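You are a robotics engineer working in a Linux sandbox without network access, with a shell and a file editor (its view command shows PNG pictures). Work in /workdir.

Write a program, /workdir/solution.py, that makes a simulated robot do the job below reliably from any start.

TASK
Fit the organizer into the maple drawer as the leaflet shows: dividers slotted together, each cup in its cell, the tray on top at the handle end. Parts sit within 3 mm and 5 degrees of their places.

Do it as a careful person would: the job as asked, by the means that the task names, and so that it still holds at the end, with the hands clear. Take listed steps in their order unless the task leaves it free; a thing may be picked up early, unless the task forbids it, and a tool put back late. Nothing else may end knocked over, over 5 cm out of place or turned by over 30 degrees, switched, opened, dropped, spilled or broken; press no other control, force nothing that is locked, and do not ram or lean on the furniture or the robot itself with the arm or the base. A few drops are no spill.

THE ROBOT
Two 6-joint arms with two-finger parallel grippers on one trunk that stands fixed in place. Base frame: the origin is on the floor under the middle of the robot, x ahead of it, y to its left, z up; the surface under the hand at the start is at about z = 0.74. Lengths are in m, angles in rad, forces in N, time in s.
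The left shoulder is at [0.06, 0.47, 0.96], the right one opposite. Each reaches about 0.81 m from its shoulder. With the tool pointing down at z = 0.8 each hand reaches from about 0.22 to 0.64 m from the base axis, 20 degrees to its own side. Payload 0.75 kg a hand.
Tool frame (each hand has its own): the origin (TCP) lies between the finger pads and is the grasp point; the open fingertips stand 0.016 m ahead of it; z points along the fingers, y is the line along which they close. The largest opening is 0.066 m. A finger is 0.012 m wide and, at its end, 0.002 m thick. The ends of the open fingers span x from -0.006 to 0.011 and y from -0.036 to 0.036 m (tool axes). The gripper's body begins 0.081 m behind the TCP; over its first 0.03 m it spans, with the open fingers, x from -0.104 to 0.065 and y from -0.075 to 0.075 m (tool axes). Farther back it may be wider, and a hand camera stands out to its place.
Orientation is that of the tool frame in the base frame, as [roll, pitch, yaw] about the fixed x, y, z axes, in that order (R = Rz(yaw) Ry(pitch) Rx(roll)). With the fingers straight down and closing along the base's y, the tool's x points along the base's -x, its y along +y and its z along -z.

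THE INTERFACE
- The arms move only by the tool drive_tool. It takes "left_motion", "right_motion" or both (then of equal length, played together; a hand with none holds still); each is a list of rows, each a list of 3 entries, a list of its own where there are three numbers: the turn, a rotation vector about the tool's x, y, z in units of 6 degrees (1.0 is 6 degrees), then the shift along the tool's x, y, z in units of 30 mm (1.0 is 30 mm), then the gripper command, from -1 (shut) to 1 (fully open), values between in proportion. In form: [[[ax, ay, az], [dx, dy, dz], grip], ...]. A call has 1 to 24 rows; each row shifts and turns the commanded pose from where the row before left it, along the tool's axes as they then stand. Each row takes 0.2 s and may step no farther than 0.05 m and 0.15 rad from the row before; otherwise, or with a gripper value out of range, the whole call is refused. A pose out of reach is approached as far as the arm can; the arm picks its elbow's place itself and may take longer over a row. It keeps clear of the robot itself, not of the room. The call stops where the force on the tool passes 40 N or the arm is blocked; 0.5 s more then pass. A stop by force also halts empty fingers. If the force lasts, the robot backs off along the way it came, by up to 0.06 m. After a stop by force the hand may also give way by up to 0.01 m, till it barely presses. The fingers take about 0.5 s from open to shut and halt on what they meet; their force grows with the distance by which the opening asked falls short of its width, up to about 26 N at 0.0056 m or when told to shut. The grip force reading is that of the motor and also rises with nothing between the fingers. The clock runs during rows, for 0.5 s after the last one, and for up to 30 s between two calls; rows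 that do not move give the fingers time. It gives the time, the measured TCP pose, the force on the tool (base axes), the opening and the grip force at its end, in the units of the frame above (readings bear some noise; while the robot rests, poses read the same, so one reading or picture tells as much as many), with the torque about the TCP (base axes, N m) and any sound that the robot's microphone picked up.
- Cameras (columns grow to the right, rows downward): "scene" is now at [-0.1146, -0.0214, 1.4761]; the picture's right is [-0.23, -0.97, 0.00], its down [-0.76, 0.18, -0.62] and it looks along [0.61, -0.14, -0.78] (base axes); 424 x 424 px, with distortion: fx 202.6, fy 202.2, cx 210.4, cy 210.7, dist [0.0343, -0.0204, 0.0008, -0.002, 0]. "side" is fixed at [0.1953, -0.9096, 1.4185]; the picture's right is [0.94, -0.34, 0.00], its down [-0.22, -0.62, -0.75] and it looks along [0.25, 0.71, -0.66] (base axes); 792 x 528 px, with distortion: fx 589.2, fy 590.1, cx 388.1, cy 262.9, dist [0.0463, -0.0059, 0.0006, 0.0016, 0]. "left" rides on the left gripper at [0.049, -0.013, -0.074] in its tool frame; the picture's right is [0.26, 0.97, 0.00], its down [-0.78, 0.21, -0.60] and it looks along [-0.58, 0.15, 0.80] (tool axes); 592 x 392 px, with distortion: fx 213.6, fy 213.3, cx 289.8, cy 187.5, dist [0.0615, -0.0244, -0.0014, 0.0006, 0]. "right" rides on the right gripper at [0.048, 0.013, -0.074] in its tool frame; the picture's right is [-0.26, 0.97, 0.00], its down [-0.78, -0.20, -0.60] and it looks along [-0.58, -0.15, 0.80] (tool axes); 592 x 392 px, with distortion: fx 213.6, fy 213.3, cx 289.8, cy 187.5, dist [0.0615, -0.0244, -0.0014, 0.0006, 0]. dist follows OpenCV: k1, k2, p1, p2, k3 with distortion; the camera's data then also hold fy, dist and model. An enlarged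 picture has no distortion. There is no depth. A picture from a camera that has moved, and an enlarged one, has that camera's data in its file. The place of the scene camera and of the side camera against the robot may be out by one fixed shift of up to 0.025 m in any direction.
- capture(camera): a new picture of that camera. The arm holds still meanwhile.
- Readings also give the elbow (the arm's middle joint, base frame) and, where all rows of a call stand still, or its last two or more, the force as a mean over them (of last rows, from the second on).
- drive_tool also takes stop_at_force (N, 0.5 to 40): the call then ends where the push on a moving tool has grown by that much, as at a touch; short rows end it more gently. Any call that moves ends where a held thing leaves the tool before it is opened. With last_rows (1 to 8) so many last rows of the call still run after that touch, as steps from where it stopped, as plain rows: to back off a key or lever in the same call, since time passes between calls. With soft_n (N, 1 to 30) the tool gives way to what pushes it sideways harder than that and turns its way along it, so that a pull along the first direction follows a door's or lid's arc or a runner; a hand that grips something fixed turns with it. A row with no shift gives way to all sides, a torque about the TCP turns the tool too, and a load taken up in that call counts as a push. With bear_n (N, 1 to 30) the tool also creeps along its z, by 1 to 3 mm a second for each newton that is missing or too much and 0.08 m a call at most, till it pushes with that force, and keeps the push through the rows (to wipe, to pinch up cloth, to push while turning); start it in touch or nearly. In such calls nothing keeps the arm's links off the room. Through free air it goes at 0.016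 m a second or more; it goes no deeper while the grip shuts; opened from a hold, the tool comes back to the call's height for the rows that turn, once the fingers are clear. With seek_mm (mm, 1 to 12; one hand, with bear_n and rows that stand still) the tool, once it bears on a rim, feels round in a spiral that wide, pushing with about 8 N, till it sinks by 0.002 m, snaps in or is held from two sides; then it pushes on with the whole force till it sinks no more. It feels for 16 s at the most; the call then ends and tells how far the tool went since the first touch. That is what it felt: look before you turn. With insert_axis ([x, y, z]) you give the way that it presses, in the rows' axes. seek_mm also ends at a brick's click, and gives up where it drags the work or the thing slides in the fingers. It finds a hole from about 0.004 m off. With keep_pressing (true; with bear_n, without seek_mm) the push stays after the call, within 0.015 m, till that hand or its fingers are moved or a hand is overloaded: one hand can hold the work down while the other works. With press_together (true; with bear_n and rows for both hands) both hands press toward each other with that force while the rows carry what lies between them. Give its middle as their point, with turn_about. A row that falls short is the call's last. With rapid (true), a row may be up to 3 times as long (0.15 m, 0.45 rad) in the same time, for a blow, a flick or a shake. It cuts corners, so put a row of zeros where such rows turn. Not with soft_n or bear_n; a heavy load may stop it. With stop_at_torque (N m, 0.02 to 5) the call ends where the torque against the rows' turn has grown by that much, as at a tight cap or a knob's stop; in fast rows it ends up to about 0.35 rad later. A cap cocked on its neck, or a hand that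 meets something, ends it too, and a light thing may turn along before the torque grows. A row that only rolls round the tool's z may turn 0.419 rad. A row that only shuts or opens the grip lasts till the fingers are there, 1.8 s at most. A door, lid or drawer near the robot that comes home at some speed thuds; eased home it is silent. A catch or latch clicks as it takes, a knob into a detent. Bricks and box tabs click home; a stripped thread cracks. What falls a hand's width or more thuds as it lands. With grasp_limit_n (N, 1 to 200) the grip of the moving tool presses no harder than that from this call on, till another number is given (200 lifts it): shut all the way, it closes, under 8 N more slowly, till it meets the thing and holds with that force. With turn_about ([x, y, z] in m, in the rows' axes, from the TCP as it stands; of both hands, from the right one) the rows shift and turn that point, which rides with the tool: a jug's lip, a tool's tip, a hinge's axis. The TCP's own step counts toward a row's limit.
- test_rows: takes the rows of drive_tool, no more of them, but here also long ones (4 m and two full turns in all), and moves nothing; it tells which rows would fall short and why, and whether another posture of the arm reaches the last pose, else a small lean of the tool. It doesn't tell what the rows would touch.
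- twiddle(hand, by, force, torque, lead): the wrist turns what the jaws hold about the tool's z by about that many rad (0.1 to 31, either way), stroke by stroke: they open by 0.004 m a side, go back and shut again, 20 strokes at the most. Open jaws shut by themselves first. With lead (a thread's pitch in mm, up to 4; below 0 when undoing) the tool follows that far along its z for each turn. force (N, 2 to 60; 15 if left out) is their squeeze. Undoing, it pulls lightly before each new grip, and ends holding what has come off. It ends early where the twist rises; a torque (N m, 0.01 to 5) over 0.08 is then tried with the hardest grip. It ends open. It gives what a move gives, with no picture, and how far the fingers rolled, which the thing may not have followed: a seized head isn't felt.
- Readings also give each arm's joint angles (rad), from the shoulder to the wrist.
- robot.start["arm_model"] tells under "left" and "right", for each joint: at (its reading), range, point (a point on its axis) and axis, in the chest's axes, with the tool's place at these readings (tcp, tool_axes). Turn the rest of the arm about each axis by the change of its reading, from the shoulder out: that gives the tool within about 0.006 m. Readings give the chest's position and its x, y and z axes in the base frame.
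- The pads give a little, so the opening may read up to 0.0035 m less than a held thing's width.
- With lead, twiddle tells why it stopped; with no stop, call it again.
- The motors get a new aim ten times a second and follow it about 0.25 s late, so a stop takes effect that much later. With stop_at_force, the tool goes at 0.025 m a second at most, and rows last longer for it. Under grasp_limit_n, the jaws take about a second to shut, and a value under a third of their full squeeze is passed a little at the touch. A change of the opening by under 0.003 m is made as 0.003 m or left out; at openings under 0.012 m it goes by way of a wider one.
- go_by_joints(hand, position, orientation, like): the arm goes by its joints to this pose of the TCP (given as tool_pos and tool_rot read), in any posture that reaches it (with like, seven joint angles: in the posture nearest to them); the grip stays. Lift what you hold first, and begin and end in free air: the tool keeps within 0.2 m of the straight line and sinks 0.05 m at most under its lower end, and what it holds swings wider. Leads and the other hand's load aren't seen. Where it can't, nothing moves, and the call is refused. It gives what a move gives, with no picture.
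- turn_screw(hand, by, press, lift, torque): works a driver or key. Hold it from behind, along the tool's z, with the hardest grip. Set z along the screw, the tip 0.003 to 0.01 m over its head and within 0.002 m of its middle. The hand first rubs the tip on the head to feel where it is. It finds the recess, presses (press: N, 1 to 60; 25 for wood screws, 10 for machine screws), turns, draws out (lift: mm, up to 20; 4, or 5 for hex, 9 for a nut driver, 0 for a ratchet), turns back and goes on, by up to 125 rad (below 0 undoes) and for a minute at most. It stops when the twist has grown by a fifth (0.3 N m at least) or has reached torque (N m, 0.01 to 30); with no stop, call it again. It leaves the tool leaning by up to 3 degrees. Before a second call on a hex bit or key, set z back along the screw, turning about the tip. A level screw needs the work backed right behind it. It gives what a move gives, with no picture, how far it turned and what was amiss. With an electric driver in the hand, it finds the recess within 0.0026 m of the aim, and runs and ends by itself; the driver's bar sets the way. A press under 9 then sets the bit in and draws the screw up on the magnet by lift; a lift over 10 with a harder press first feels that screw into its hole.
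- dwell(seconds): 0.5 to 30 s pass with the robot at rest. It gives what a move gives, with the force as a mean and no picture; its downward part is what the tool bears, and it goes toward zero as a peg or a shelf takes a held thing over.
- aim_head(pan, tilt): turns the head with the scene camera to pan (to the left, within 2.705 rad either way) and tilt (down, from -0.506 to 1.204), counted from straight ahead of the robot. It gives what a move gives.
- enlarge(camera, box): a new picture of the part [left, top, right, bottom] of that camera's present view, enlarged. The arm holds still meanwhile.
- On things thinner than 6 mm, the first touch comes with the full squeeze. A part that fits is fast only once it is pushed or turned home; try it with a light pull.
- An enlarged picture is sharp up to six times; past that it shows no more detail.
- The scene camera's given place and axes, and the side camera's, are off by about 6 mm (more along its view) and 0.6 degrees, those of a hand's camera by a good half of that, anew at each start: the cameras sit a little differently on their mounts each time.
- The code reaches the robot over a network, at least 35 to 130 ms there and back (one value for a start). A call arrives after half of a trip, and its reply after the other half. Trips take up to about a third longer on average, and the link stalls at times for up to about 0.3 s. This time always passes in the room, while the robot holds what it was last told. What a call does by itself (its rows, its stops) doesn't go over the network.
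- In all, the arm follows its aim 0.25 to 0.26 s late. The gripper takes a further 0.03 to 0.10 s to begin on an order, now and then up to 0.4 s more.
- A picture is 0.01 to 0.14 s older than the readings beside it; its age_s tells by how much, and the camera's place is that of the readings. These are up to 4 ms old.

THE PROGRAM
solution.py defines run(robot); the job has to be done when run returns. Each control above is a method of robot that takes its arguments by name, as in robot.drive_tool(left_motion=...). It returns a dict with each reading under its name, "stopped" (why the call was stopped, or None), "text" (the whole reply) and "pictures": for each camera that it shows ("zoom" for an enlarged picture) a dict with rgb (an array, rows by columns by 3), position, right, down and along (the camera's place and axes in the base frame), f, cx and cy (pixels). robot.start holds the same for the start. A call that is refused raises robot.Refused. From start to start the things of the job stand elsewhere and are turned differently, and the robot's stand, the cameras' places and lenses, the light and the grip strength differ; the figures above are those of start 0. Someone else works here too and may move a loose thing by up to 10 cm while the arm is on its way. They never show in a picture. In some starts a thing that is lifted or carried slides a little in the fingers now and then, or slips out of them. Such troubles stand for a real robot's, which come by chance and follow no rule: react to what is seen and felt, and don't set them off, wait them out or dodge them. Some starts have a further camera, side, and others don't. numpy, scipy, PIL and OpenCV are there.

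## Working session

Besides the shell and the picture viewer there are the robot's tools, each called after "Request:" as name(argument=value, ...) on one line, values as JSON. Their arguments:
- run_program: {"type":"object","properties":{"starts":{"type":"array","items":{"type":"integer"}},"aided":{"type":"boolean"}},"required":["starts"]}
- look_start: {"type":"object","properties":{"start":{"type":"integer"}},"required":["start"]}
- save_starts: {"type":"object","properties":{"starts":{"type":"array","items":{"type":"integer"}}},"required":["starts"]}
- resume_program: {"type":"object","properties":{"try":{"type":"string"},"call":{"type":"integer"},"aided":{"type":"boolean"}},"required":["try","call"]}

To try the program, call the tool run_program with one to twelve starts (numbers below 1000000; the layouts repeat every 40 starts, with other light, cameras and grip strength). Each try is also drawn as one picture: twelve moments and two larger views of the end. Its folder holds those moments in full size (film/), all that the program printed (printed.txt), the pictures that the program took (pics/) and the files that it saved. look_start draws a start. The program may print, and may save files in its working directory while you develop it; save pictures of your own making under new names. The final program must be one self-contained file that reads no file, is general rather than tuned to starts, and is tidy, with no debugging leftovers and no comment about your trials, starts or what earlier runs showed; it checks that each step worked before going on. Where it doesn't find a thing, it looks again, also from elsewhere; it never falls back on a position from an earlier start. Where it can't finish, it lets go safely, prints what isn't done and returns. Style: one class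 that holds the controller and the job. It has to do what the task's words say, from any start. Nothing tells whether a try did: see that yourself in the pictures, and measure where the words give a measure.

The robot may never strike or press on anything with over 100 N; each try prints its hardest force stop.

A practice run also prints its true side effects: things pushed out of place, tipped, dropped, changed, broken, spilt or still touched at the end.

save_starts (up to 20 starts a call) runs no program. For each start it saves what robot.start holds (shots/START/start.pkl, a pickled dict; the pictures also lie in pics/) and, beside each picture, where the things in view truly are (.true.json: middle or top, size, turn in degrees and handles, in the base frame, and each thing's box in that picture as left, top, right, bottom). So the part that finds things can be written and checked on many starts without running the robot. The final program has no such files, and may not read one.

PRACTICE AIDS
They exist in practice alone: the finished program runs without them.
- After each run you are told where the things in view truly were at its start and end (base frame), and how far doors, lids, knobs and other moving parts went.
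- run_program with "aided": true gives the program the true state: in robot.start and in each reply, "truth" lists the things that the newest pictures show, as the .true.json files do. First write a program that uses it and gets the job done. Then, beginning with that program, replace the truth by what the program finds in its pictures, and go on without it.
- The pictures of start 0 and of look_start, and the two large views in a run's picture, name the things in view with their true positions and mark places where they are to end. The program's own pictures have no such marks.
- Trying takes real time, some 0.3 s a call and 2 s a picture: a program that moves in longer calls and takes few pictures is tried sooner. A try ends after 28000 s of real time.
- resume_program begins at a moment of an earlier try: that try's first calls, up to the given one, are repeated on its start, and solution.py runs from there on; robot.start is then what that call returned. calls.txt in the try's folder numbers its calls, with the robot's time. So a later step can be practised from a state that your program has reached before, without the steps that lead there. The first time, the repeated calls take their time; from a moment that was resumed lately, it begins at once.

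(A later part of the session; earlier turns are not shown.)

```bash
cd /workdir; cat src/a_geom.py src/b_vision.py
```

```text
"""Fit the organizer into the maple drawer: dividers, cups, then the tray.

The parts are known by their drawings. Their edges are matched in the pictures,
and one Kalman filter keeps their poses together with the errors of the cameras
and of the arms' joints. Every step is planned on that estimate and then checked.
"""
from collections import Counter
from contextlib import suppress
from copy import deepcopy
from functools import partial
from itertools import product
from types import SimpleNamespace as Record

import cv2
import numpy as np
from scipy.spatial import cKDTree
from scipy.spatial.transform import Rotation

MM = 1e-3
DEG = np.pi / 180
UP = np.array([0.0, 0.0, 1.0])
HANDS = ("left", "right")
TABLE_Z = 0.74
WORK_AREA = np.array([(0.22, 0.82), (-0.76, 0.58)])


# ---------------------------------------------------------------- rigid motions

def rot(vector):
    return Rotation.from_rotvec(vector).as_matrix()


def rotvec(matrix):
    return Rotation.from_matrix(matrix).as_rotvec()


def frame(position=(0, 0, 0), axes=np.eye(3)):
    pose = np.eye(4)
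    pose[:3, :3], pose[:3, 3] = axes, position
    return pose


def flat(x, y, z, yaw=0.0):
    return frame((x, y, z), rot(UP * yaw))


def inv(pose):
    return frame(-pose[:3, :3].T @ pose[:3, 3], pose[:3, :3].T)


def apply(pose, points):
    """Points carried by a pose, or by each of a stack of poses."""
    shift = pose[:3, 3] if pose.ndim == 2 else pose[..., None, :3, 3]
    return np.asarray(points) @ np.swapaxes(pose[..., :3, :3], -1, -2) + shift


def nudge(pose, twist):
    """The pose shifted, and turned about its own origin, in base axes."""
    return frame(pose[:3, 3] + twist[:3], rot(twist[3:]) @ pose[:3, :3])


def offset(start, end):
    """The twist that nudges one pose onto another."""
    return np.r_[end[:3, 3] - start[:3, 3], rotvec(end[:3, :3] @ start[:3, :3].T)]


def lifted(pose, height):
    return frame(UP * height) @ pose


def adjoint(pose):
    """Carries a twist from the pose's own frame to the base frame."""
    axes = pose[:3, :3]
    return np.block([[axes, np.cross(pose[:3, 3], axes.T).T], [np.zeros((3, 3)), axes]])


def spread(shift, turn):
    """Six standard deviations from millimetres and degrees."""
    return np.r_[np.ones(3) * shift * MM, np.ones(3) * turn * DEG]


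def eased(count):
    """Shares of a way, one for each of so many rows, with a soft start and end."""
    share = np.arange(1, count + 1) / count
    return share - 0.7 * np.sin(2 * np.pi * share) / (2 * np.pi)


def curve(start, middle, end, shares):
    """Points on the parabola through three points."""
    shares = shares[:, None]
    return start + shares * (end - start) + 4 * shares * (1 - shares) * (middle - (start + end) / 2)


# ---------------------------------------------------------------- the parts' drawings (mm)

TABLE, MAPLE, WALNUT, WHITE, BLUE = range(5)
# Brightness, yellowness and blueness of each material's side and top, against the table's.
LOOKS = np.array([
    [[0.0, 0.0, 0.0], [0.0, 0.0, 0.0]],
    [[-0.15, 0.09, -0.19], [0.45, 0.08, 0.0]],
    [[-1.0, -0.02, 0.05], [-0.2, -0.04, 0.09]],
    [[0.15, 0.02, 0.33], [0.7, 0.03, 0.23]],
    [[-0.6, 0.0, 1.37], [-0.05, 0.01, 1.02]]])
LOOK_SPREAD = np.array([0.45, 0.07, 0.3])
# The bounds within which a material's look lies.
TINTS = {
    MAPLE: ([-0.8, 0.04, -0.5], [1.5, 0.25, 0.15]),
    WALNUT: ([-2.5, -0.2, -0.3], [-0.15, -0.02, 0.35]),
    WHITE: ([-0.35, -0.04, 0.12], [1.5, 0.08, 0.6]),
    BLUE: ([-2.0, -0.08, 0.55], [0.6, 0.09, 3.0])}


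def solid(boxes):
    """A shape made of boxes (x, y and z spans, material, radii of the x, y and z edges)."""
    spans = np.array([box[:3] for box in boxes], float) * MM
    low, high = spans.min(2), spans.max(2)
    edges = []
    for lo, hi, box in zip(low, high, boxes):
        for a, one, two in product(range(3), (-1, 1), (-1, 1)):
            along, b, c = np.roll(np.eye(3), -a, 0)
            b, c = b * one, c * two
            corner = np.where(b + c > 0, hi, lo) * (1 - along)
            points = corner + np.arange(lo[a] + 1.5 * MM, hi[a] - 1.4 * MM, MM)[:, None] * along
            probes = points[:, None, None] + 0.2 * MM * np.array([b + c, b - c, c - b, -b - c])[:, None]
            filled = ((probes > low) & (probes < high)).all(3).any(2).sum(1)
            trim = max(box[4][:a] + box[4][a + 1:]) * MM
            keep = (filled % 2 == 1) & (points[:, a] > low[:, a].min() + trim) & (points[:, a] < high[:, a].max() - trim)
            rest = np.tile(np.r_[along, b, c, len(edges)], (len(points), 1))
            edges.append(np.c_[points, rest, (filled == 1) * box[4][a] * MM][keep])
    edges = np.vstack(edges)
    return Record(low=low, high=high, material=np.array([box[3] for box in boxes]), boxes=boxes,
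                  points=edges[:, :3], along=edges[:, 3:6], faces=edges[:, 6:12].reshape(-1, 2, 3),
                  edge=edges[:, 12].astype(int), taper=np.zeros((len(edges), 3)), radius=edges[:, 13],
                  corners=np.array(list(product(*zip(low.min(0), high.max(0))))))


def slotted(half, slots):
    """The spans that slots of 7 mm leave of a length."""
    ends = [-half] + [slot + side for slot in slots for side in (-3.5, 3.5)] + [half]
    return list(zip(ends[::2], ends[1::2]))


def tub(a, b, height, wall, floor, draft, material, radii):
    """An open box whose sides stand in by `draft` at the foot."""
    boxes = [((wall - a, a - wall), (wall - b, b - wall), (0, floor))]
    for s in (-1, 1):
        boxes += [((-a, a), (s * b, s * (b - wall)), (0, height)),
                  ((s * a, s * (a - wall)), (wall - b, b - wall), (0, height))]
    shape = solid([(*box, material, radii) for box in boxes])
    shape.taper = draft * (1 - shape.points[:, 2:] / (height * MM)) / [a, b, np.inf]
    return shape


def drawer_shape():
    boxes = [((-154, 154), (-104, 104), (0, 8))]
    for s in (-1, 1):
        boxes += [((-162, 162), (104 * s, 112 * s), (0, 70)), ((154 * s, 162 * s), (-104, 104), (0, 70))]
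        boxes += [(x, (100 * s, 104 * s), (8, 48)) for x in slotted(154, CROSS_SLOTS)]
        boxes += [((150 * s, 154 * s), y, (8, 48)) for y in slotted(100, LONG_SLOTS)]
    front = [((-180, -162), (-125, 125), (0, 100), WHITE, (3, 3, 3)), ((-217, -205), (-60, 60), (44, 56), WHITE, (6, 6, 6))]
    return solid([(*box, MAPLE, EASED) for box in boxes] + front)


def divider_shape(half, slots, whole, notched):
    boxes = [((-half, half), (-3, 3), whole)] + [(x, (-3, 3), notched) for x in slotted(half, slots)]
    return solid([(*box, WALNUT, EASED) for box in boxes])


def rack_shape():
    boxes = [((-150, 150), (-85, 85), (0, 6))]
    boxes += [((64 * s, 76 * s), y, (6, 20)) for s in (-1, 1) for y in slotted(85, RACK_SLOTS)]
    return solid([(*box, MAPLE, EASED) for box in boxes])


EASED = (0.6, 0.6, 0.6)
LONG_SLOTS, CROSS_SLOTS, RACK_SLOTS = (-35, 35), (20, 85), (-63, -21, 21, 63)
SHAPES = {
    "drawer": drawer_shape(),
    "rack": rack_shape(),
    "long": divider_shape(153.5, CROSS_SLOTS, (0, 20), (20, 40)),
    "cross": divider_shape(103.5, LONG_SLOTS, (20, 40), (0, 20)),
    "white": tub(28, 28, 60, 3, 2.5, 2, WHITE, (1, 1, 6)),
    "blue": tub(28, 28, 60, 3, 2.5, 2, BLUE, (1, 1, 6)),
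    "tray": tub(28, 103, 22, 4, 4.5, 0, WALNUT, (1.3, 1.3, 2))}


# ---------------------------------------------------------------- pictures

# The shares of its edges that pictures must show: to keep a thing that is hard to see, to measure it,
# to take it as found, and to search no further.
FAINT, CONFIRMED, FOUND, SURE = 0.3, 0.45, 0.62, 0.75


def camera_pose(picture):
    return frame(picture["position"], rot(rotvec(np.array([picture["right"], picture["down"], picture["along"]], float).T)))


def make_view(picture):
    """A picture without distortion, with its gradients and its colours in log terms."""
    rgb, f = np.ascontiguousarray(picture["rgb"]), picture["f"]
    free = np.ones(rgb.shape[:2], np.uint8)
    if "dist" in picture:
        lens, ideal = (np.array([[f, 0, picture["cx"]], [0, fy, picture["cy"]], [0, 0, 1]]) for fy in (picture["fy"], f))
        maps = cv2.initUndistortRectifyMap(lens, np.array(picture["dist"], float), None, ideal, rgb.shape[1::-1], cv2.CV_32FC1)
        rgb = cv2.remap(rgb, *maps, cv2.INTER_CUBIC, borderMode=cv2.BORDER_REPLICATE)
        free = cv2.erode(cv2.remap(free, *maps, cv2.INTER_NEAREST), np.ones((3, 3)))
    smooth = cv2.GaussianBlur(rgb.astype(np.float32), (0, 0), 0.8)
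    red, green, blue = np.log(smooth + 8).transpose(2, 0, 1)
    bright = (red + green + blue) / 3
    # Shade warms every colour; the terms in `bright` take that out.
    look = np.dstack([bright, green - (red + blue) / 2 + 0.06 * bright, blue - red - 0.45 * bright])
    return Record(rgb=rgb, f=f, centre=np.array([picture["cx"], picture["cy"]]), free=free, pose=camera_pose(picture),
                  gx=cv2.Sobel(smooth, -1, 1, 0) / 8, gy=cv2.Sobel(smooth, -1, 0, 1) / 8, look=look)


def stitch(tiles):
    """Enlarged pictures of one camera, joined into one."""
    f = np.mean([tile["f"] for tile in tiles])
    centres = np.array([[tile["cx"], tile["cy"]] for tile in tiles])
    centre = centres.max(0)
    size = (centre - centres.min(0) + tiles[0]["rgb"].shape[1::-1]).astype(int)
    rgb = np.zeros((size[1], size[0], 3), np.uint8)
    for tile, own in zip(tiles, centres):
        scale = f / tile["f"]
        cv2.warpAffine(np.ascontiguousarray(tile["rgb"]), np.c_[np.eye(2) * scale, centre - scale * own],
                       tuple(size.tolist()), rgb, cv2.INTER_LINEAR, cv2.BORDER_TRANSPARENT)
    return dict(tiles[0], rgb=rgb, f=f, cx=centre[0], cy=centre[1])


def project(view, points):
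    """The pixels and depths of points."""
    local = apply(inv(view.pose), points)
    return view.centre + view.f * local[..., :2] / np.maximum(local[..., 2:], MM), local[..., 2]


def sample(image, pixels):
    return cv2.remap(image, pixels.astype(np.float32), None, cv2.INTER_LINEAR)


def cast(view, pixels, bodies, shrink=0.0):
    """What the pixels would show: depth, material, face and whether that face looks up."""
    rays = np.c_[(pixels - view.centre) / view.f, np.ones(len(pixels))] @ view.pose[:3, :3].T
    every = np.arange(len(rays))
    depth, material = np.full(len(rays), 9.0), np.full(len(rays), TABLE)
    face, top = np.full(len(rays), -1), np.ones(len(rays), int)
    for k, (shape, pose) in enumerate(bodies):
        eye, way = apply(inv(pose), view.pose[:3, 3]), (rays @ pose[:3, :3])[:, None] + 1e-12
        ends = (shape.low + shrink - eye) / way, (shape.high - shrink - eye) / way
        entry = np.minimum(*ends)
        reach = entry.max(2)
        reach[(reach > np.maximum(*ends).min(2)) | (reach < 0)] = np.inf
        box = reach.argmin(1)
        hit = reach[every, box] < depth
        axis = entry[every, box].argmax(1)[hit]
        depth[hit], material[hit] = reach[every, box][hit], shape.material[box[hit]]
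        face[hit], top[hit] = 3 * k + axis, np.abs(pose[2, axis]) > 0.7
    return depth, material, face, top


def pick(record, keep):
    return Record(**{name: values[keep] for name, values in vars(record).items()})


def spaced(view, points, along, gap):
    """Those points of straight edges that lie in the free part of a view, some pixels apart."""
    pixel, depth = project(view, points)
    tangent = project(view, points + along * MM)[0] - pixel
    step = np.linalg.norm(tangent, axis=1) + 1e-9
    keep = (depth > 0.03) & (pixel > 4).all(1) & (pixel < np.array(view.free.shape[::-1]) - 5).all(1)
    keep[keep] = view.free[pixel[keep, 1].astype(int), pixel[keep, 0].astype(int)]
    keep &= np.diff(np.cumsum(step * keep) // gap, prepend=-1) > 0
    return pick(Record(index=np.arange(len(points)), point=points, pixel=pixel, depth=depth,
                       normal=tangent[:, ::-1] * [-1, 1] / step[:, None]), keep)


def outline(view, targets, others, gap=8, clean=True):
    """The visible edges of the targets, each with the change of colour expected across it."""
    bodies, parts = targets + others, []
    for k, (shape, pose) in enumerate(targets):
        e = spaced(view, apply(pose, shape.points), shape.along @ pose[:3, :3].T, gap)
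        e = pick(e, cast(view, e.pixel, bodies, 0.05 * MM)[0] > e.depth - 0.1 * MM)
        across = np.vstack([e.pixel + side * e.normal for side in (-2, -0.3, 0.3, 2)])
        depth, material, face, top = (values.reshape(4, -1) for values in cast(view, across, bodies))
        jumps = np.diff(depth, axis=0)
        jump = np.sign(jumps[1]) * (np.abs(jumps[1]) > np.abs(jumps[::2]).max(0) + 2 * MM)
        e.sides = material[[0, 3]].T
        e.change = LOOKS[material[3], top[3]] - LOOKS[material[0], top[0]]
        e.change[:, 0] -= 0.4 * jump * ~e.change.any(1)
        keep = e.change.any(1)
        if clean:
            keep &= (face[0] == face[1]) & (face[2] == face[3]) & (material[0] == material[1]) & (material[2] == material[3])
        # A rounded edge shows where the line of sight grazes it, or else at its middle.
        faces, radius = shape.faces[e.index] @ pose[:3, :3].T, shape.radius[e.index]
        facing = np.einsum("nfi,ni->nf", faces, view.pose[:3, 3] - e.point)
        grazed = facing.prod(1) < 0
        share = np.where(grazed[:, None], np.abs(facing[:, ::-1]), 1.0)
        share /= np.linalg.norm(share, axis=1, keepdims=True)
        e.point = apply(pose, (shape.points * (1 - shape.taper))[e.index]) + np.einsum("n,nf,nfi->ni", radius, share - 1, faces)
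        e.pixel = project(view, e.point)[0]
        e.body, e.edge = np.full(len(keep), k), shape.edge[e.index] + 1000 * k
        parts.append(pick(e, keep & (grazed | (radius < 2.5 * MM))))
    return Record(**{name: np.concatenate([vars(part)[name] for part in parts]) for name in vars(parts[0])})


def agreement(seen, expected):
    """How well a change of colour agrees with the expected one, from -1 to 1."""
    seen, expected = seen / LOOK_SPREAD, expected / LOOK_SPREAD
    return (seen * expected).sum(-1) / np.sqrt(((seen ** 2).sum(-1) + 0.01) * ((expected ** 2).sum(-1) + 0.25))


def edges_near(view, e, reach, keep):
    """For each edge point, the likeliest edges across it in the picture: distances and weights."""
    steps = np.arange(-reach - 3, reach + 4)
    normal, tangent = e.normal[:, None], e.normal[:, None, ::-1] * [1, -1]
    line = e.pixel[:, None] + steps[:, None] * normal
    gx, gy, look, free = (np.mean([sample(image, line + side * tangent) for side in (-3, -1, 1, 3)], 0)
                          for image in (view.gx, view.gy, view.look, view.free.astype(np.float32)))
    across, along = (np.linalg.norm(gx * way[..., :1] + gy * way[..., 1:], axis=2) for way in (normal, tangent))
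    before, here, after = across[:, 2:-4], across[:, 3:-3], across[:, 4:-2]
    peak = (here > before) & (here >= after) & (free[:, 1:-5] > 0.99) & (free[:, 5:-1] > 0.99)
    distance = steps[3:-3] + peak * 0.5 * (before - after) / np.minimum(before - 2 * here + after, -1e-6)
    colour = agreement(look[:, 5:-1] - look[:, 1:-5], e.change[:, None])
    weight = (peak * here ** 2 / (here ** 2 + 12) * np.exp(-0.5 * (along[:, 3:-3] / (0.25 * here + 0.7)) ** 2)
              / (1 + np.exp(0.6 - 6 * colour)))
    best = np.argsort(-weight, 1)[:, :keep]
    return np.take_along_axis(distance, best, 1), np.take_along_axis(weight, best, 1)


def match(view, e, poses, root, state, limit, starts):
    """Slides edge points onto the picture's edges, from several starts, within `limit` pixels.

    The twists of the poses are root @ state, and the state is a priori a unit normal."""
    count = len(e.point)
    pull = np.c_[e.normal * view.f, -(e.normal * (e.pixel - view.centre)).sum(1)] / e.depth[:, None] @ view.pose[:3, :3].T
    slope = np.zeros((count, len(poses), 6))
    slope[np.arange(count), e.body] = np.c_[pull, np.cross(e.point - np.array(poses)[e.body, :3, 3], pull)]
    slope = slope.reshape(count, -1)
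    gain, unit = slope @ root, np.eye(len(state))
    spread = np.percentile(np.linalg.norm(gain, axis=1), 80)
    wide = min(spread, limit)
    distance, weight = edges_near(view, e, int(np.clip(3 * wide + 3, 5, 70)), 6 if wide > 6 else 3)
    _, edge, size = np.unique(e.edge, return_inverse=True, return_counts=True)
    share = size[edge] ** -0.5
    moves = np.random.default_rng(0).normal(size=(starts if wide > 1.2 else 1, len(state))) * wide / spread
    moves[0] = 0
    for blur in np.maximum(max(0.35 * wide, 1.0) * 0.75 ** np.arange(13), 0.9):
        miss = distance - (moves @ gain.T)[..., None]
        odds = weight * np.exp(-0.5 * (miss / blur) ** 2)
        trust = share / (odds.sum(2) + 0.1) / blur ** 2
        curve = (gain.T * (odds.sum(2) * trust)[:, None]) @ gain + unit
        push = ((odds * miss).sum(2) * trust) @ gain - state - moves
        moves = moves + 1.3 * np.linalg.solve(curve, push[..., None])[..., 0]
    merit = np.log1p(odds.max(2) / 0.1) * share
    score = merit.sum(1) - 0.5 * ((state + moves) ** 2).sum(1)
    results = []
    for k in np.argsort(-score):
        if all(np.abs(gain @ (state + moves[k] - other.state)).mean() > 1.5 for other in results):
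            chosen = np.arange(count), odds[k].argmax(1)
            good = odds[k][chosen] / (odds[k][chosen] + 0.1)
            # The points of one edge share their errors, so each edge counts as two readings.
            trust = good / (0.16 + np.bincount(edge, good)[edge] / 2 * (0.06 + (0.2 * MM * view.f / e.depth) ** 2))
            found = state + np.linalg.solve(gain.T * trust @ gain + unit, gain.T * trust @ distance[chosen] - state)
            results.append(Record(state=found, score=score[k], information=slope.T * trust @ slope,
                                  edges=e, good=good > 0.6, merit=merit[k]))
        if len(results) == 3:
            break
    return results


def fit(view, targets, others, covariance, reach=40):
    """The twists that best lay the targets' edges on the picture's, given their prior covariance."""
    values, vectors = np.linalg.eigh(covariance)
    root = vectors * np.sqrt(np.maximum(values, 1e-14))
    beam = [Record(state=np.zeros(len(root)))]
    for limit, starts, keep in ((reach, 64, 3), (min(reach, 5), 16, 2), (1.5, 1, 1), (1.0, 1, 1)):
        results = []
        for guess in beam:
            moved = [(shape, nudge(pose, twist)) for (shape, pose), twist in zip(targets, (root @ guess.state).reshape(-1, 6))]
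            e = outline(view, moved, others)
            if len(e.point) >= 8:
                results += match(view, e, [pose for _, pose in moved], root, guess.state, limit, starts)
        if not results:
            return None
        results.sort(key=lambda result: -result.score)
        beam = [result for result in results[:keep] if result.score > 0.7 * results[0].score] or results[:1]
    best = beam[0]
    best.twist = root @ best.state
    best.count, good, best.merit = (np.bincount(best.edges.body, values, len(targets)) for values in (None, best.good, best.merit))
    best.share = good / np.maximum(best.count, 1)
    return best
```

```bash
cd /workdir; cat src/b_wsearch.py src/c_arm.py
```

```text
def overhead(view, known, material, grid=3 * MM):
    """The changes of colour and of a material's tint, by direction, as they would be seen looking straight down."""
    eye, axes = view.pose[:3, 3], np.array([[0, -1, 0], [-1, 0, 0], [0, 0, -1.0]])
    (near, far), (right, left) = WORK_AREA + [-0.3, 0.4]
    above = Record(pose=frame(eye, axes), f=(eye[2] - TABLE_Z) / grid, centre=np.array([left - eye[1], far - eye[0]]) / grid)
    above.free = np.ones((int((far - near) / grid), int((left - right) / grid)), np.uint8)
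    pixels = np.dstack(np.indices(above.free.shape)[::-1])
    ground = eye + np.dstack([(pixels - above.centre) / above.f, above.free]) * (eye[2] - TABLE_Z) @ axes
    source = project(view, ground)[0]
    free = cv2.erode(sample(view.free * (view.rgb.max(2) > 0), source), np.ones((5, 5)))
    look = sample(cv2.GaussianBlur(view.look, (0, 0), 0.6), source)
    table = (free > 0) & (np.abs(ground[..., :2] - WORK_AREA.mean(1)) < 0.4 * np.ptp(WORK_AREA, axis=1)).all(2)
    look -= np.median(look[table], 0) if table.any() else 0
    tint = cv2.inRange(look, *map(np.array, TINTS[material])) / 255
    look = cv2.GaussianBlur(np.dstack([look / LOOK_SPREAD, tint]).astype(np.float32), (0, 0), 0.7)
    for shape, pose in known:
        cv2.fillConvexPoly(free, cv2.convexHull(project(above, apply(pose, shape.points))[0].astype(np.int32)), 0)
    steps = [1.5 * np.array([np.cos(turn), np.sin(turn)]) for turn in np.arange(16) * np.pi / 8]
    above.changes = np.array([sample(look, pixels + step) - sample(look, pixels - step) for step in steps]) * free[..., None]
    above.changes[..., :3] /= np.sqrt((above.changes[..., :3] ** 2).sum(3, keepdims=True) + 0.15)
    above.material = material
    return above


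def scan(view, group, area, turns, reach=30):
    """Scores and level poses, within an area, at which a group of bodies that stand together may be."""
    windows = np.lib.stride_tricks.sliding_window_view(view.changes, (2 * reach + 1,) * 2, (1, 2))
    height = np.mean([apply(pose, shape.corners)[:, 2].max() for shape, pose in group])
    grid = (view.pose[2, 3] - TABLE_Z - 0.7 * height) / view.f
    span = 2 * reach * grid
    cells = [(low + high + span * np.arange(1 - count, count, 2)) / 2 for low, high in area for count in [np.ceil((high - low) / span)]]
    found = []
    for x, y, yaws in product(*cells, np.array_split(turns, max(int(np.ptp(turns) / 0.35), 1))):
        middle = flat(x, y, TABLE_Z, yaws.mean())
        e = outline(view, [(shape, middle @ pose) for shape, pose in group], [], 3, clean=False)
        e = pick(e, slice(None, None, len(e.point) // 130 + 1))
        change = e.change / LOOK_SPREAD
        change /= np.sqrt((change ** 2).sum(1, keepdims=True) + 0.25)
        change = np.c_[change, np.diff((e.sides == view.material).astype(int))].astype(np.float32)
        for yaw in yaws if len(change) else ():
            u, v = np.round(project(view, apply(flat(x, y, TABLE_Z, yaw) @ inv(middle), e.point))[0].T).astype(int) - reach
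            way = np.round((np.arctan2(*e.normal.T[::-1]) - yaw + yaws.mean()) * 8 / np.pi).astype(int) % 16
            score = np.tensordot(change, windows[way, v.clip(0, windows.shape[1] - 1), u.clip(0, windows.shape[2] - 1)], 2)
            row, column = np.unravel_index(score.argmax(), score.shape)
            found.append((score.max() / len(change), flat(x - (row - reach) * grid, y - (column - reach) * grid, TABLE_Z, yaw)))
    return found


def spots(found, count=4, each=5):
    """The best of scored poses, without near repeats, in bunches by their place."""
    bunches = []
    for score, pose in sorted(found, key=lambda entry: -entry[0])[:150]:
        bunch = next((bunch for bunch in bunches if np.linalg.norm(bunch.poses[0][:3, 3] - pose[:3, 3]) < 0.06), None)
        if bunch is None:
            bunches.append(Record(score=score, poses=[pose]))
        elif score > 0.75 * bunch.score and all(np.abs(offset(pose, other) / spread(20, 15)).max() > 1 for other in bunch.poses):
            bunch.poses.append(pose)
    return [bunch.poses[:each] for bunch in bunches[:count]]


# ---------------------------------------------------------------- arms

JOINTS = [0, 1, 3, 4, 5, 6]
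FINGERTIP = np.array([5, 0, 16]) * MM
FULL_OPENING = 0.066


def links(chain, angles):
    """How each of the six links has moved from where it is with all joints at zero."""
    turns = rot((angles[..., None] * chain.axes).reshape(-1, 3)).reshape(*angles.shape, 3, 3)
    poses = np.zeros((*angles.shape, 4, 4))
    poses[..., :3, :3], poses[..., 3, 3] = turns, 1
    poses[..., :3, 3] = chain.points - (turns @ chain.points[..., None])[..., 0]
    for k in range(1, 6):
        poses[..., k, :, :] = poses[..., k - 1, :, :] @ poses[..., k, :, :]
    return poses


def forward(chain, angles):
    return links(chain, angles)[..., 5, :, :] @ chain.tool


def screws(chain, angles):
    """The joints' axes as twists about the base frame's origin, in columns."""
    poses = links(chain, angles)
    axes = (poses[:, :3, :3] @ chain.axes[..., None])[..., 0]
    return np.c_[np.cross(apply(poses, chain.points[:, None])[:, 0], axes), axes].T


def make_chain(model, chest):
    axes, points, angles, limits = (np.array(model[key])[JOINTS] for key in ("axis", "point", "at", "range"))
    chain = Record(axes=axes / np.linalg.norm(axes, axis=1, keepdims=True), points=points + chest)
    back = links(chain, -angles)
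    return Record(axes=(back[:, :3, :3] @ chain.axes[..., None])[..., 0], limits=limits,
                  points=apply(back, chain.points[:, None])[:, 0],
                  tool=back[5] @ frame(model["tcp"] + chest, rot(rotvec(np.transpose(model["tool_axes"])))))


def inverse(chain, poses):
    """The joint angles, elbow up, for tool poses; the elbow is straight where they are out of reach."""
    shoulder, elbow, wrist = chain.points[[1, 2, 4]]
    motion = (poses @ inv(chain.tool)).reshape(-1, 4, 4)
    x, y, z = (apply(motion, wrist[None])[:, 0] - shoulder).T
    upper, lower = elbow - shoulder, wrist - elbow
    a, b = np.linalg.norm(upper), np.linalg.norm(lower)
    bend = np.arccos(np.clip((x * x + y * y + z * z - a * a - b * b) / (2 * a * b), -1, 1))
    rise = np.arctan2(np.hypot(x, y), z) - np.arctan2(b * np.sin(bend), a + b * np.cos(bend))
    angles = np.zeros((len(motion), 6))
    angles[:, 0] = np.arctan2(y, x) * np.sign(chain.axes[0, 2])
    angles[:, 1] = rise - np.arctan2(upper[0], upper[2])
    angles[:, 2] = rise + bend - np.arctan2(lower[0], lower[2]) - angles[:, 1]
    basis = np.c_[chain.axes[3], chain.axes[4], np.cross(chain.axes[3], chain.axes[4])]
    rest = basis.T @ np.swapaxes(links(chain, angles)[:, 2, :3, :3], 1, 2) @ motion[:, :3, :3] @ basis
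    angles[:, 3] = np.arctan2(rest[:, 1, 0], -rest[:, 2, 0])
    angles[:, 4] = np.arccos(np.clip(rest[:, 0, 0], -1, 1))
    angles[:, 5] = np.arctan2(rest[:, 0, 1], rest[:, 0, 2]) * np.sign(chain.axes[5] @ chain.axes[3])
    return angles.reshape(*poses.shape[:-2], 6)


def strain(chain, angles):
    """How awkward a posture is; infinite near the ends of the joints' travel or of the reach."""
    low, high = chain.limits.T + [[0.08], [-0.08]]
    low[2], low[3], high[3], low[4] = 0.5, -2.0, 2.0, 0.25
    cost = (np.maximum(1.0 - angles[..., 2], 0) / 0.35) ** 2 + 0.3 * angles[..., 3] ** 2 + 4 * np.maximum(np.abs(angles[..., 5]) - 2.6, 0) ** 2
    return np.where(((angles > low) & (angles < high)).all(-1), cost, np.inf)


def wedge(near, far, gap=6):
    """Points on the hull of two rectangles (x span, y span, z), given in mm."""
    ends = np.array([[[x, y, z] for x in xs for y in ys] for xs, ys, z in (near, far)], float).reshape(2, 2, 2, 3)
    counts = [int(np.linalg.norm(np.diff(ends, axis=k), axis=-1).max() / gap) + 2 for k in range(3)]
    grid = np.array(list(product(*(np.linspace(0, 1, count) for count in counts))))
    weights = np.stack([1 - grid, grid], 2)[(grid % 1 == 0).any(1)]
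    return np.einsum("na,nb,nc,abci->ni", weights[:, 0], weights[:, 1], weights[:, 2], ends) * MM


FINGER = [wedge(((0, 10), (0, 2), 16), ((-11, 17), (3, 14), -13), 7),
          wedge(((-11, 17), (3, 14), -13), ((-23, 24), (6, 26), -42), 11),
          wedge(((-26, 27), (6, 27), -42), ((-28, 29), (8, 28), -78), 15)]
PALM = [wedge(((-21, 21), (-77, 77), -78), ((-21, 21), (-77, 77), -104), 16),
        wedge(((-39, 33), (-30, 30), -87), ((-39, 25), (-30, 30), -220), 25),
        wedge(((-104, -96), (-22, 22), -95), ((-114, -39), (-22, 22), -122), 20),
        wedge(((-114, -39), (-22, 22), -122), ((-85, -39), (-22, 22), -142), 25)]
LENS = wedge(((50, 60), (3, 23), -69), ((36, 68), (3, 23), -90), 15)


def gripper(hand, opening):
    """The gripper's convex pieces as points in the tool's frame."""
    fingers = [(piece + [0, opening / 2, 0]) * [1, side, 1] for piece in FINGER for side in (-1, 1)]
    return fingers + PALM + [LENS * [1, 1 if hand == "right" else -1, 1]]


def gripper_points(hand, opening):
    """The gripper's points and the room that each is to be given."""
    points = np.vstack(gripper(hand, opening))
    return points, np.interp(points[:, 2], [-0.08, 0.0], [8 * MM, 2 * MM])


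def limbs(chain, angles):
    """Points along the middle of the upper arm and the forearm."""
    poses = links(chain, angles)
    shoulder, elbow, wrist = (apply(poses[..., k, :, :], chain.points[k:k + 1]) for k in (1, 2, 4))
    share = np.linspace(0, 1, 8)[:, None]
    return np.concatenate([shoulder + share * (elbow - shoulder), elbow + share * (wrist - elbow)], -2)


def pointing(position, target, roll=0.0):
    """The tool's pose with its fingers toward a target."""
    way = np.subtract(target, position)
    axis = np.cross(-UP, way)
    lean = axis / np.linalg.norm(axis) * np.arctan2(np.linalg.norm(axis), -way[2])
    return frame(position, rot(lean) @ np.diag([-1.0, 1, -1]) @ rot(UP * roll))


def distance(points, bodies, far=0.03):
    """Each point's distance from the nearest body, negative inside, and `far` at the most."""
    result = np.full(points.shape[:-1], far)
    for shape, pose in bodies:
        local = apply(inv(pose), points)
        near = ((local > shape.low.min(0) - far) & (local < shape.high.max(0) + far)).all(-1)
        local, best = local[near], result[near]
        for low, high in zip(shape.low, shape.high):
            out = np.maximum(low - local, local - high)
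            best = np.minimum(best, np.linalg.norm(np.maximum(out, 0), axis=1) + np.minimum(out.max(1), 0))
        result[near] = best
    return result


def block(x, y, z):
    return Record(low=np.array([[x[0], y[0], z[0]]]), high=np.array([[x[1], y[1], z[1]]])), np.eye(4)


# ---------------------------------------------------------------- grasps and places

def make_grasps(kind):
    """Every way to hold a part: the tool's pose in the part's frame, the width held, the opening to come with, a cost."""
    x, y, z = np.eye(3)
    leans = np.arange(-50, 51, 5)
    places = []  # the fingertips' place, the closing axis, the side that the hand comes from, width, opening
    if kind in DIVIDERS:
        half = SHAPES[kind].high[:, 0].max() / MM
        for a in np.arange(-140, 141, 10):
            if abs(a) < half - 10 and all(abs(a - slot) > 9 for slot in (CROSS_SLOTS if kind == "long" else LONG_SLOTS)):
                places.append(((a, 0, 17), y, z, 6, 26))
                if a % 20 == 0:
                    places += [((a, 0, 23), y, -z, 6, 26)] + [((a, -1.5 * s, 20), z, s * y, 40, 60) for s in (-1, 1)]
    elif kind == "tray":
        for a in np.arange(-80, 81, 20):
            places += [((0, a, 9), x, z, 56, 66), ((0, a, 13), x, -z, 56, 66)]
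            places += [((26 * s, a, 11), x, z, 4, 22) for s in (-1, 1)]
            places += [((14 * s, a, 11), z, s * x, 22, 44) for s in (-1, 1)]
    else:
        for across, other in ((x, y), (y, x)):
            places += [(44 * z, across, z, 55, 66), (16 * z, across, -z, 53, 66)]
            places += [(44 * z + 26 * s * across + a * other, across, z, 3, 22) for s in (-1, 1) for a in (-8, 0, 8)]
            places += [(25 * z + 8 * s * other, across, s * other, 54, 66) for s in (-1, 1)]
    found = []
    for (tip, closing, side, width, opening), flip in product(places, (-1, 1)):
        axes = np.c_[np.cross(flip * closing, -side), flip * closing, -side] @ rot(np.outer(leans * DEG, y))
        poses = np.array([frame(np.array(tip) * MM, turned) for turned in axes]) @ frame(-FINGERTIP)
        free = distance(apply(poses, gripper_points("left", opening * MM)[0]), [(SHAPES[kind], np.eye(4))], 2 * MM).min(1) > MM
        lever = np.hypot(*tip[:2]) * SHAPES[kind].corners.max() / 0.008
        cost = (leans / 40) ** 2 + (lever * MM) ** 2 + 0.5 * (width < 5) + 3 * (side[2] < 0.5)
        found += [(pose, width * MM, opening * MM, own) for pose, own in zip(poses[free], cost[free])]
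    return Record(**dict(zip(("pose", "width", "opening", "cost"), map(np.array, zip(*found)))))


def make_touches(kind, end):
    """Ways to set the shut fingertips on a divider's top near one end, in the form of grasps."""
    half = SHAPES[kind].high[:, 0].max()
    choices = np.array(list(product((0.4, 0.6, 0.8), (0, 0.3, 0.6), *[np.arange(8) * np.pi / 4] * 2)))
    poses = []
    for share, lean, way, roll in choices:
        axes = rot(lean * np.array([np.cos(way), np.sin(way), 0])) @ np.diag([-1.0, 1, -1]) @ rot(UP * roll)
        poses.append(frame((end * share * half, 0, 0.04), axes) @ frame(-FINGERTIP))
    cost = 3 * (1 - choices[:, 0]) + 4 * choices[:, 1] ** 2 + np.cos(choices[:, 3]) ** 2
    return Record(pose=np.array(poses), opening=np.zeros(len(poses)), cost=cost)


def attitudes(kind, fallen):
    """How a thing may rest on a level surface: upright, or rolled over about its length."""
    axis, step = np.eye(3)[int(kind == "tray")], 45 if kind in DIVIDERS else 90
    last = 360 if kind == "long" else 181
    turned = [frame(axes=rot(axis * angle * DEG)) for angle in (range(0, last, step) if fallen else [0])]
    base = 0 if kind in STANDS else 3 * MM
    return [lifted(pose, base - apply(pose, SHAPES[kind].corners)[:, 2].min()) for pose in turned]


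# Each part's kind and its place in the drawer, in the leaflet's order.
PLAN = {
    "first long divider": ("long", flat(0, -0.035, 0.008)),
    "second long divider": ("long", flat(0, 0.035, 0.008)),
    "first cross divider": ("cross", flat(0.085, 0, 0.008, 90 * DEG)),
    "second cross divider": ("cross", flat(0.020, 0, 0.008, 90 * DEG)),
    "white cup": ("white", flat(0.0525, 0.069, 0.008)),
    "blue cup": ("blue", flat(0.0525, -0.069, 0.008)),
    "tray": ("tray", flat(-0.100, 0, 0.048))}
DIVIDERS = ("long", "cross")
STANDS = {"drawer": np.array([(0.3, 0.7), (-0.35, 0.2)]), "rack": np.array([(0.3, 0.7), (0.0, 0.55)])}
SYMMETRY = {"drawer": 1, "rack": 1, "long": 1, "cross": 2, "white": 4, "blue": 4, "tray": 2}


def alike(kind, pose):
    """The poses in which a part looks as it does in this one."""
    return [pose @ flat(0, 0, 0, 2 * np.pi * k / SYMMETRY[kind]) for k in range(SYMMETRY[kind])]
```

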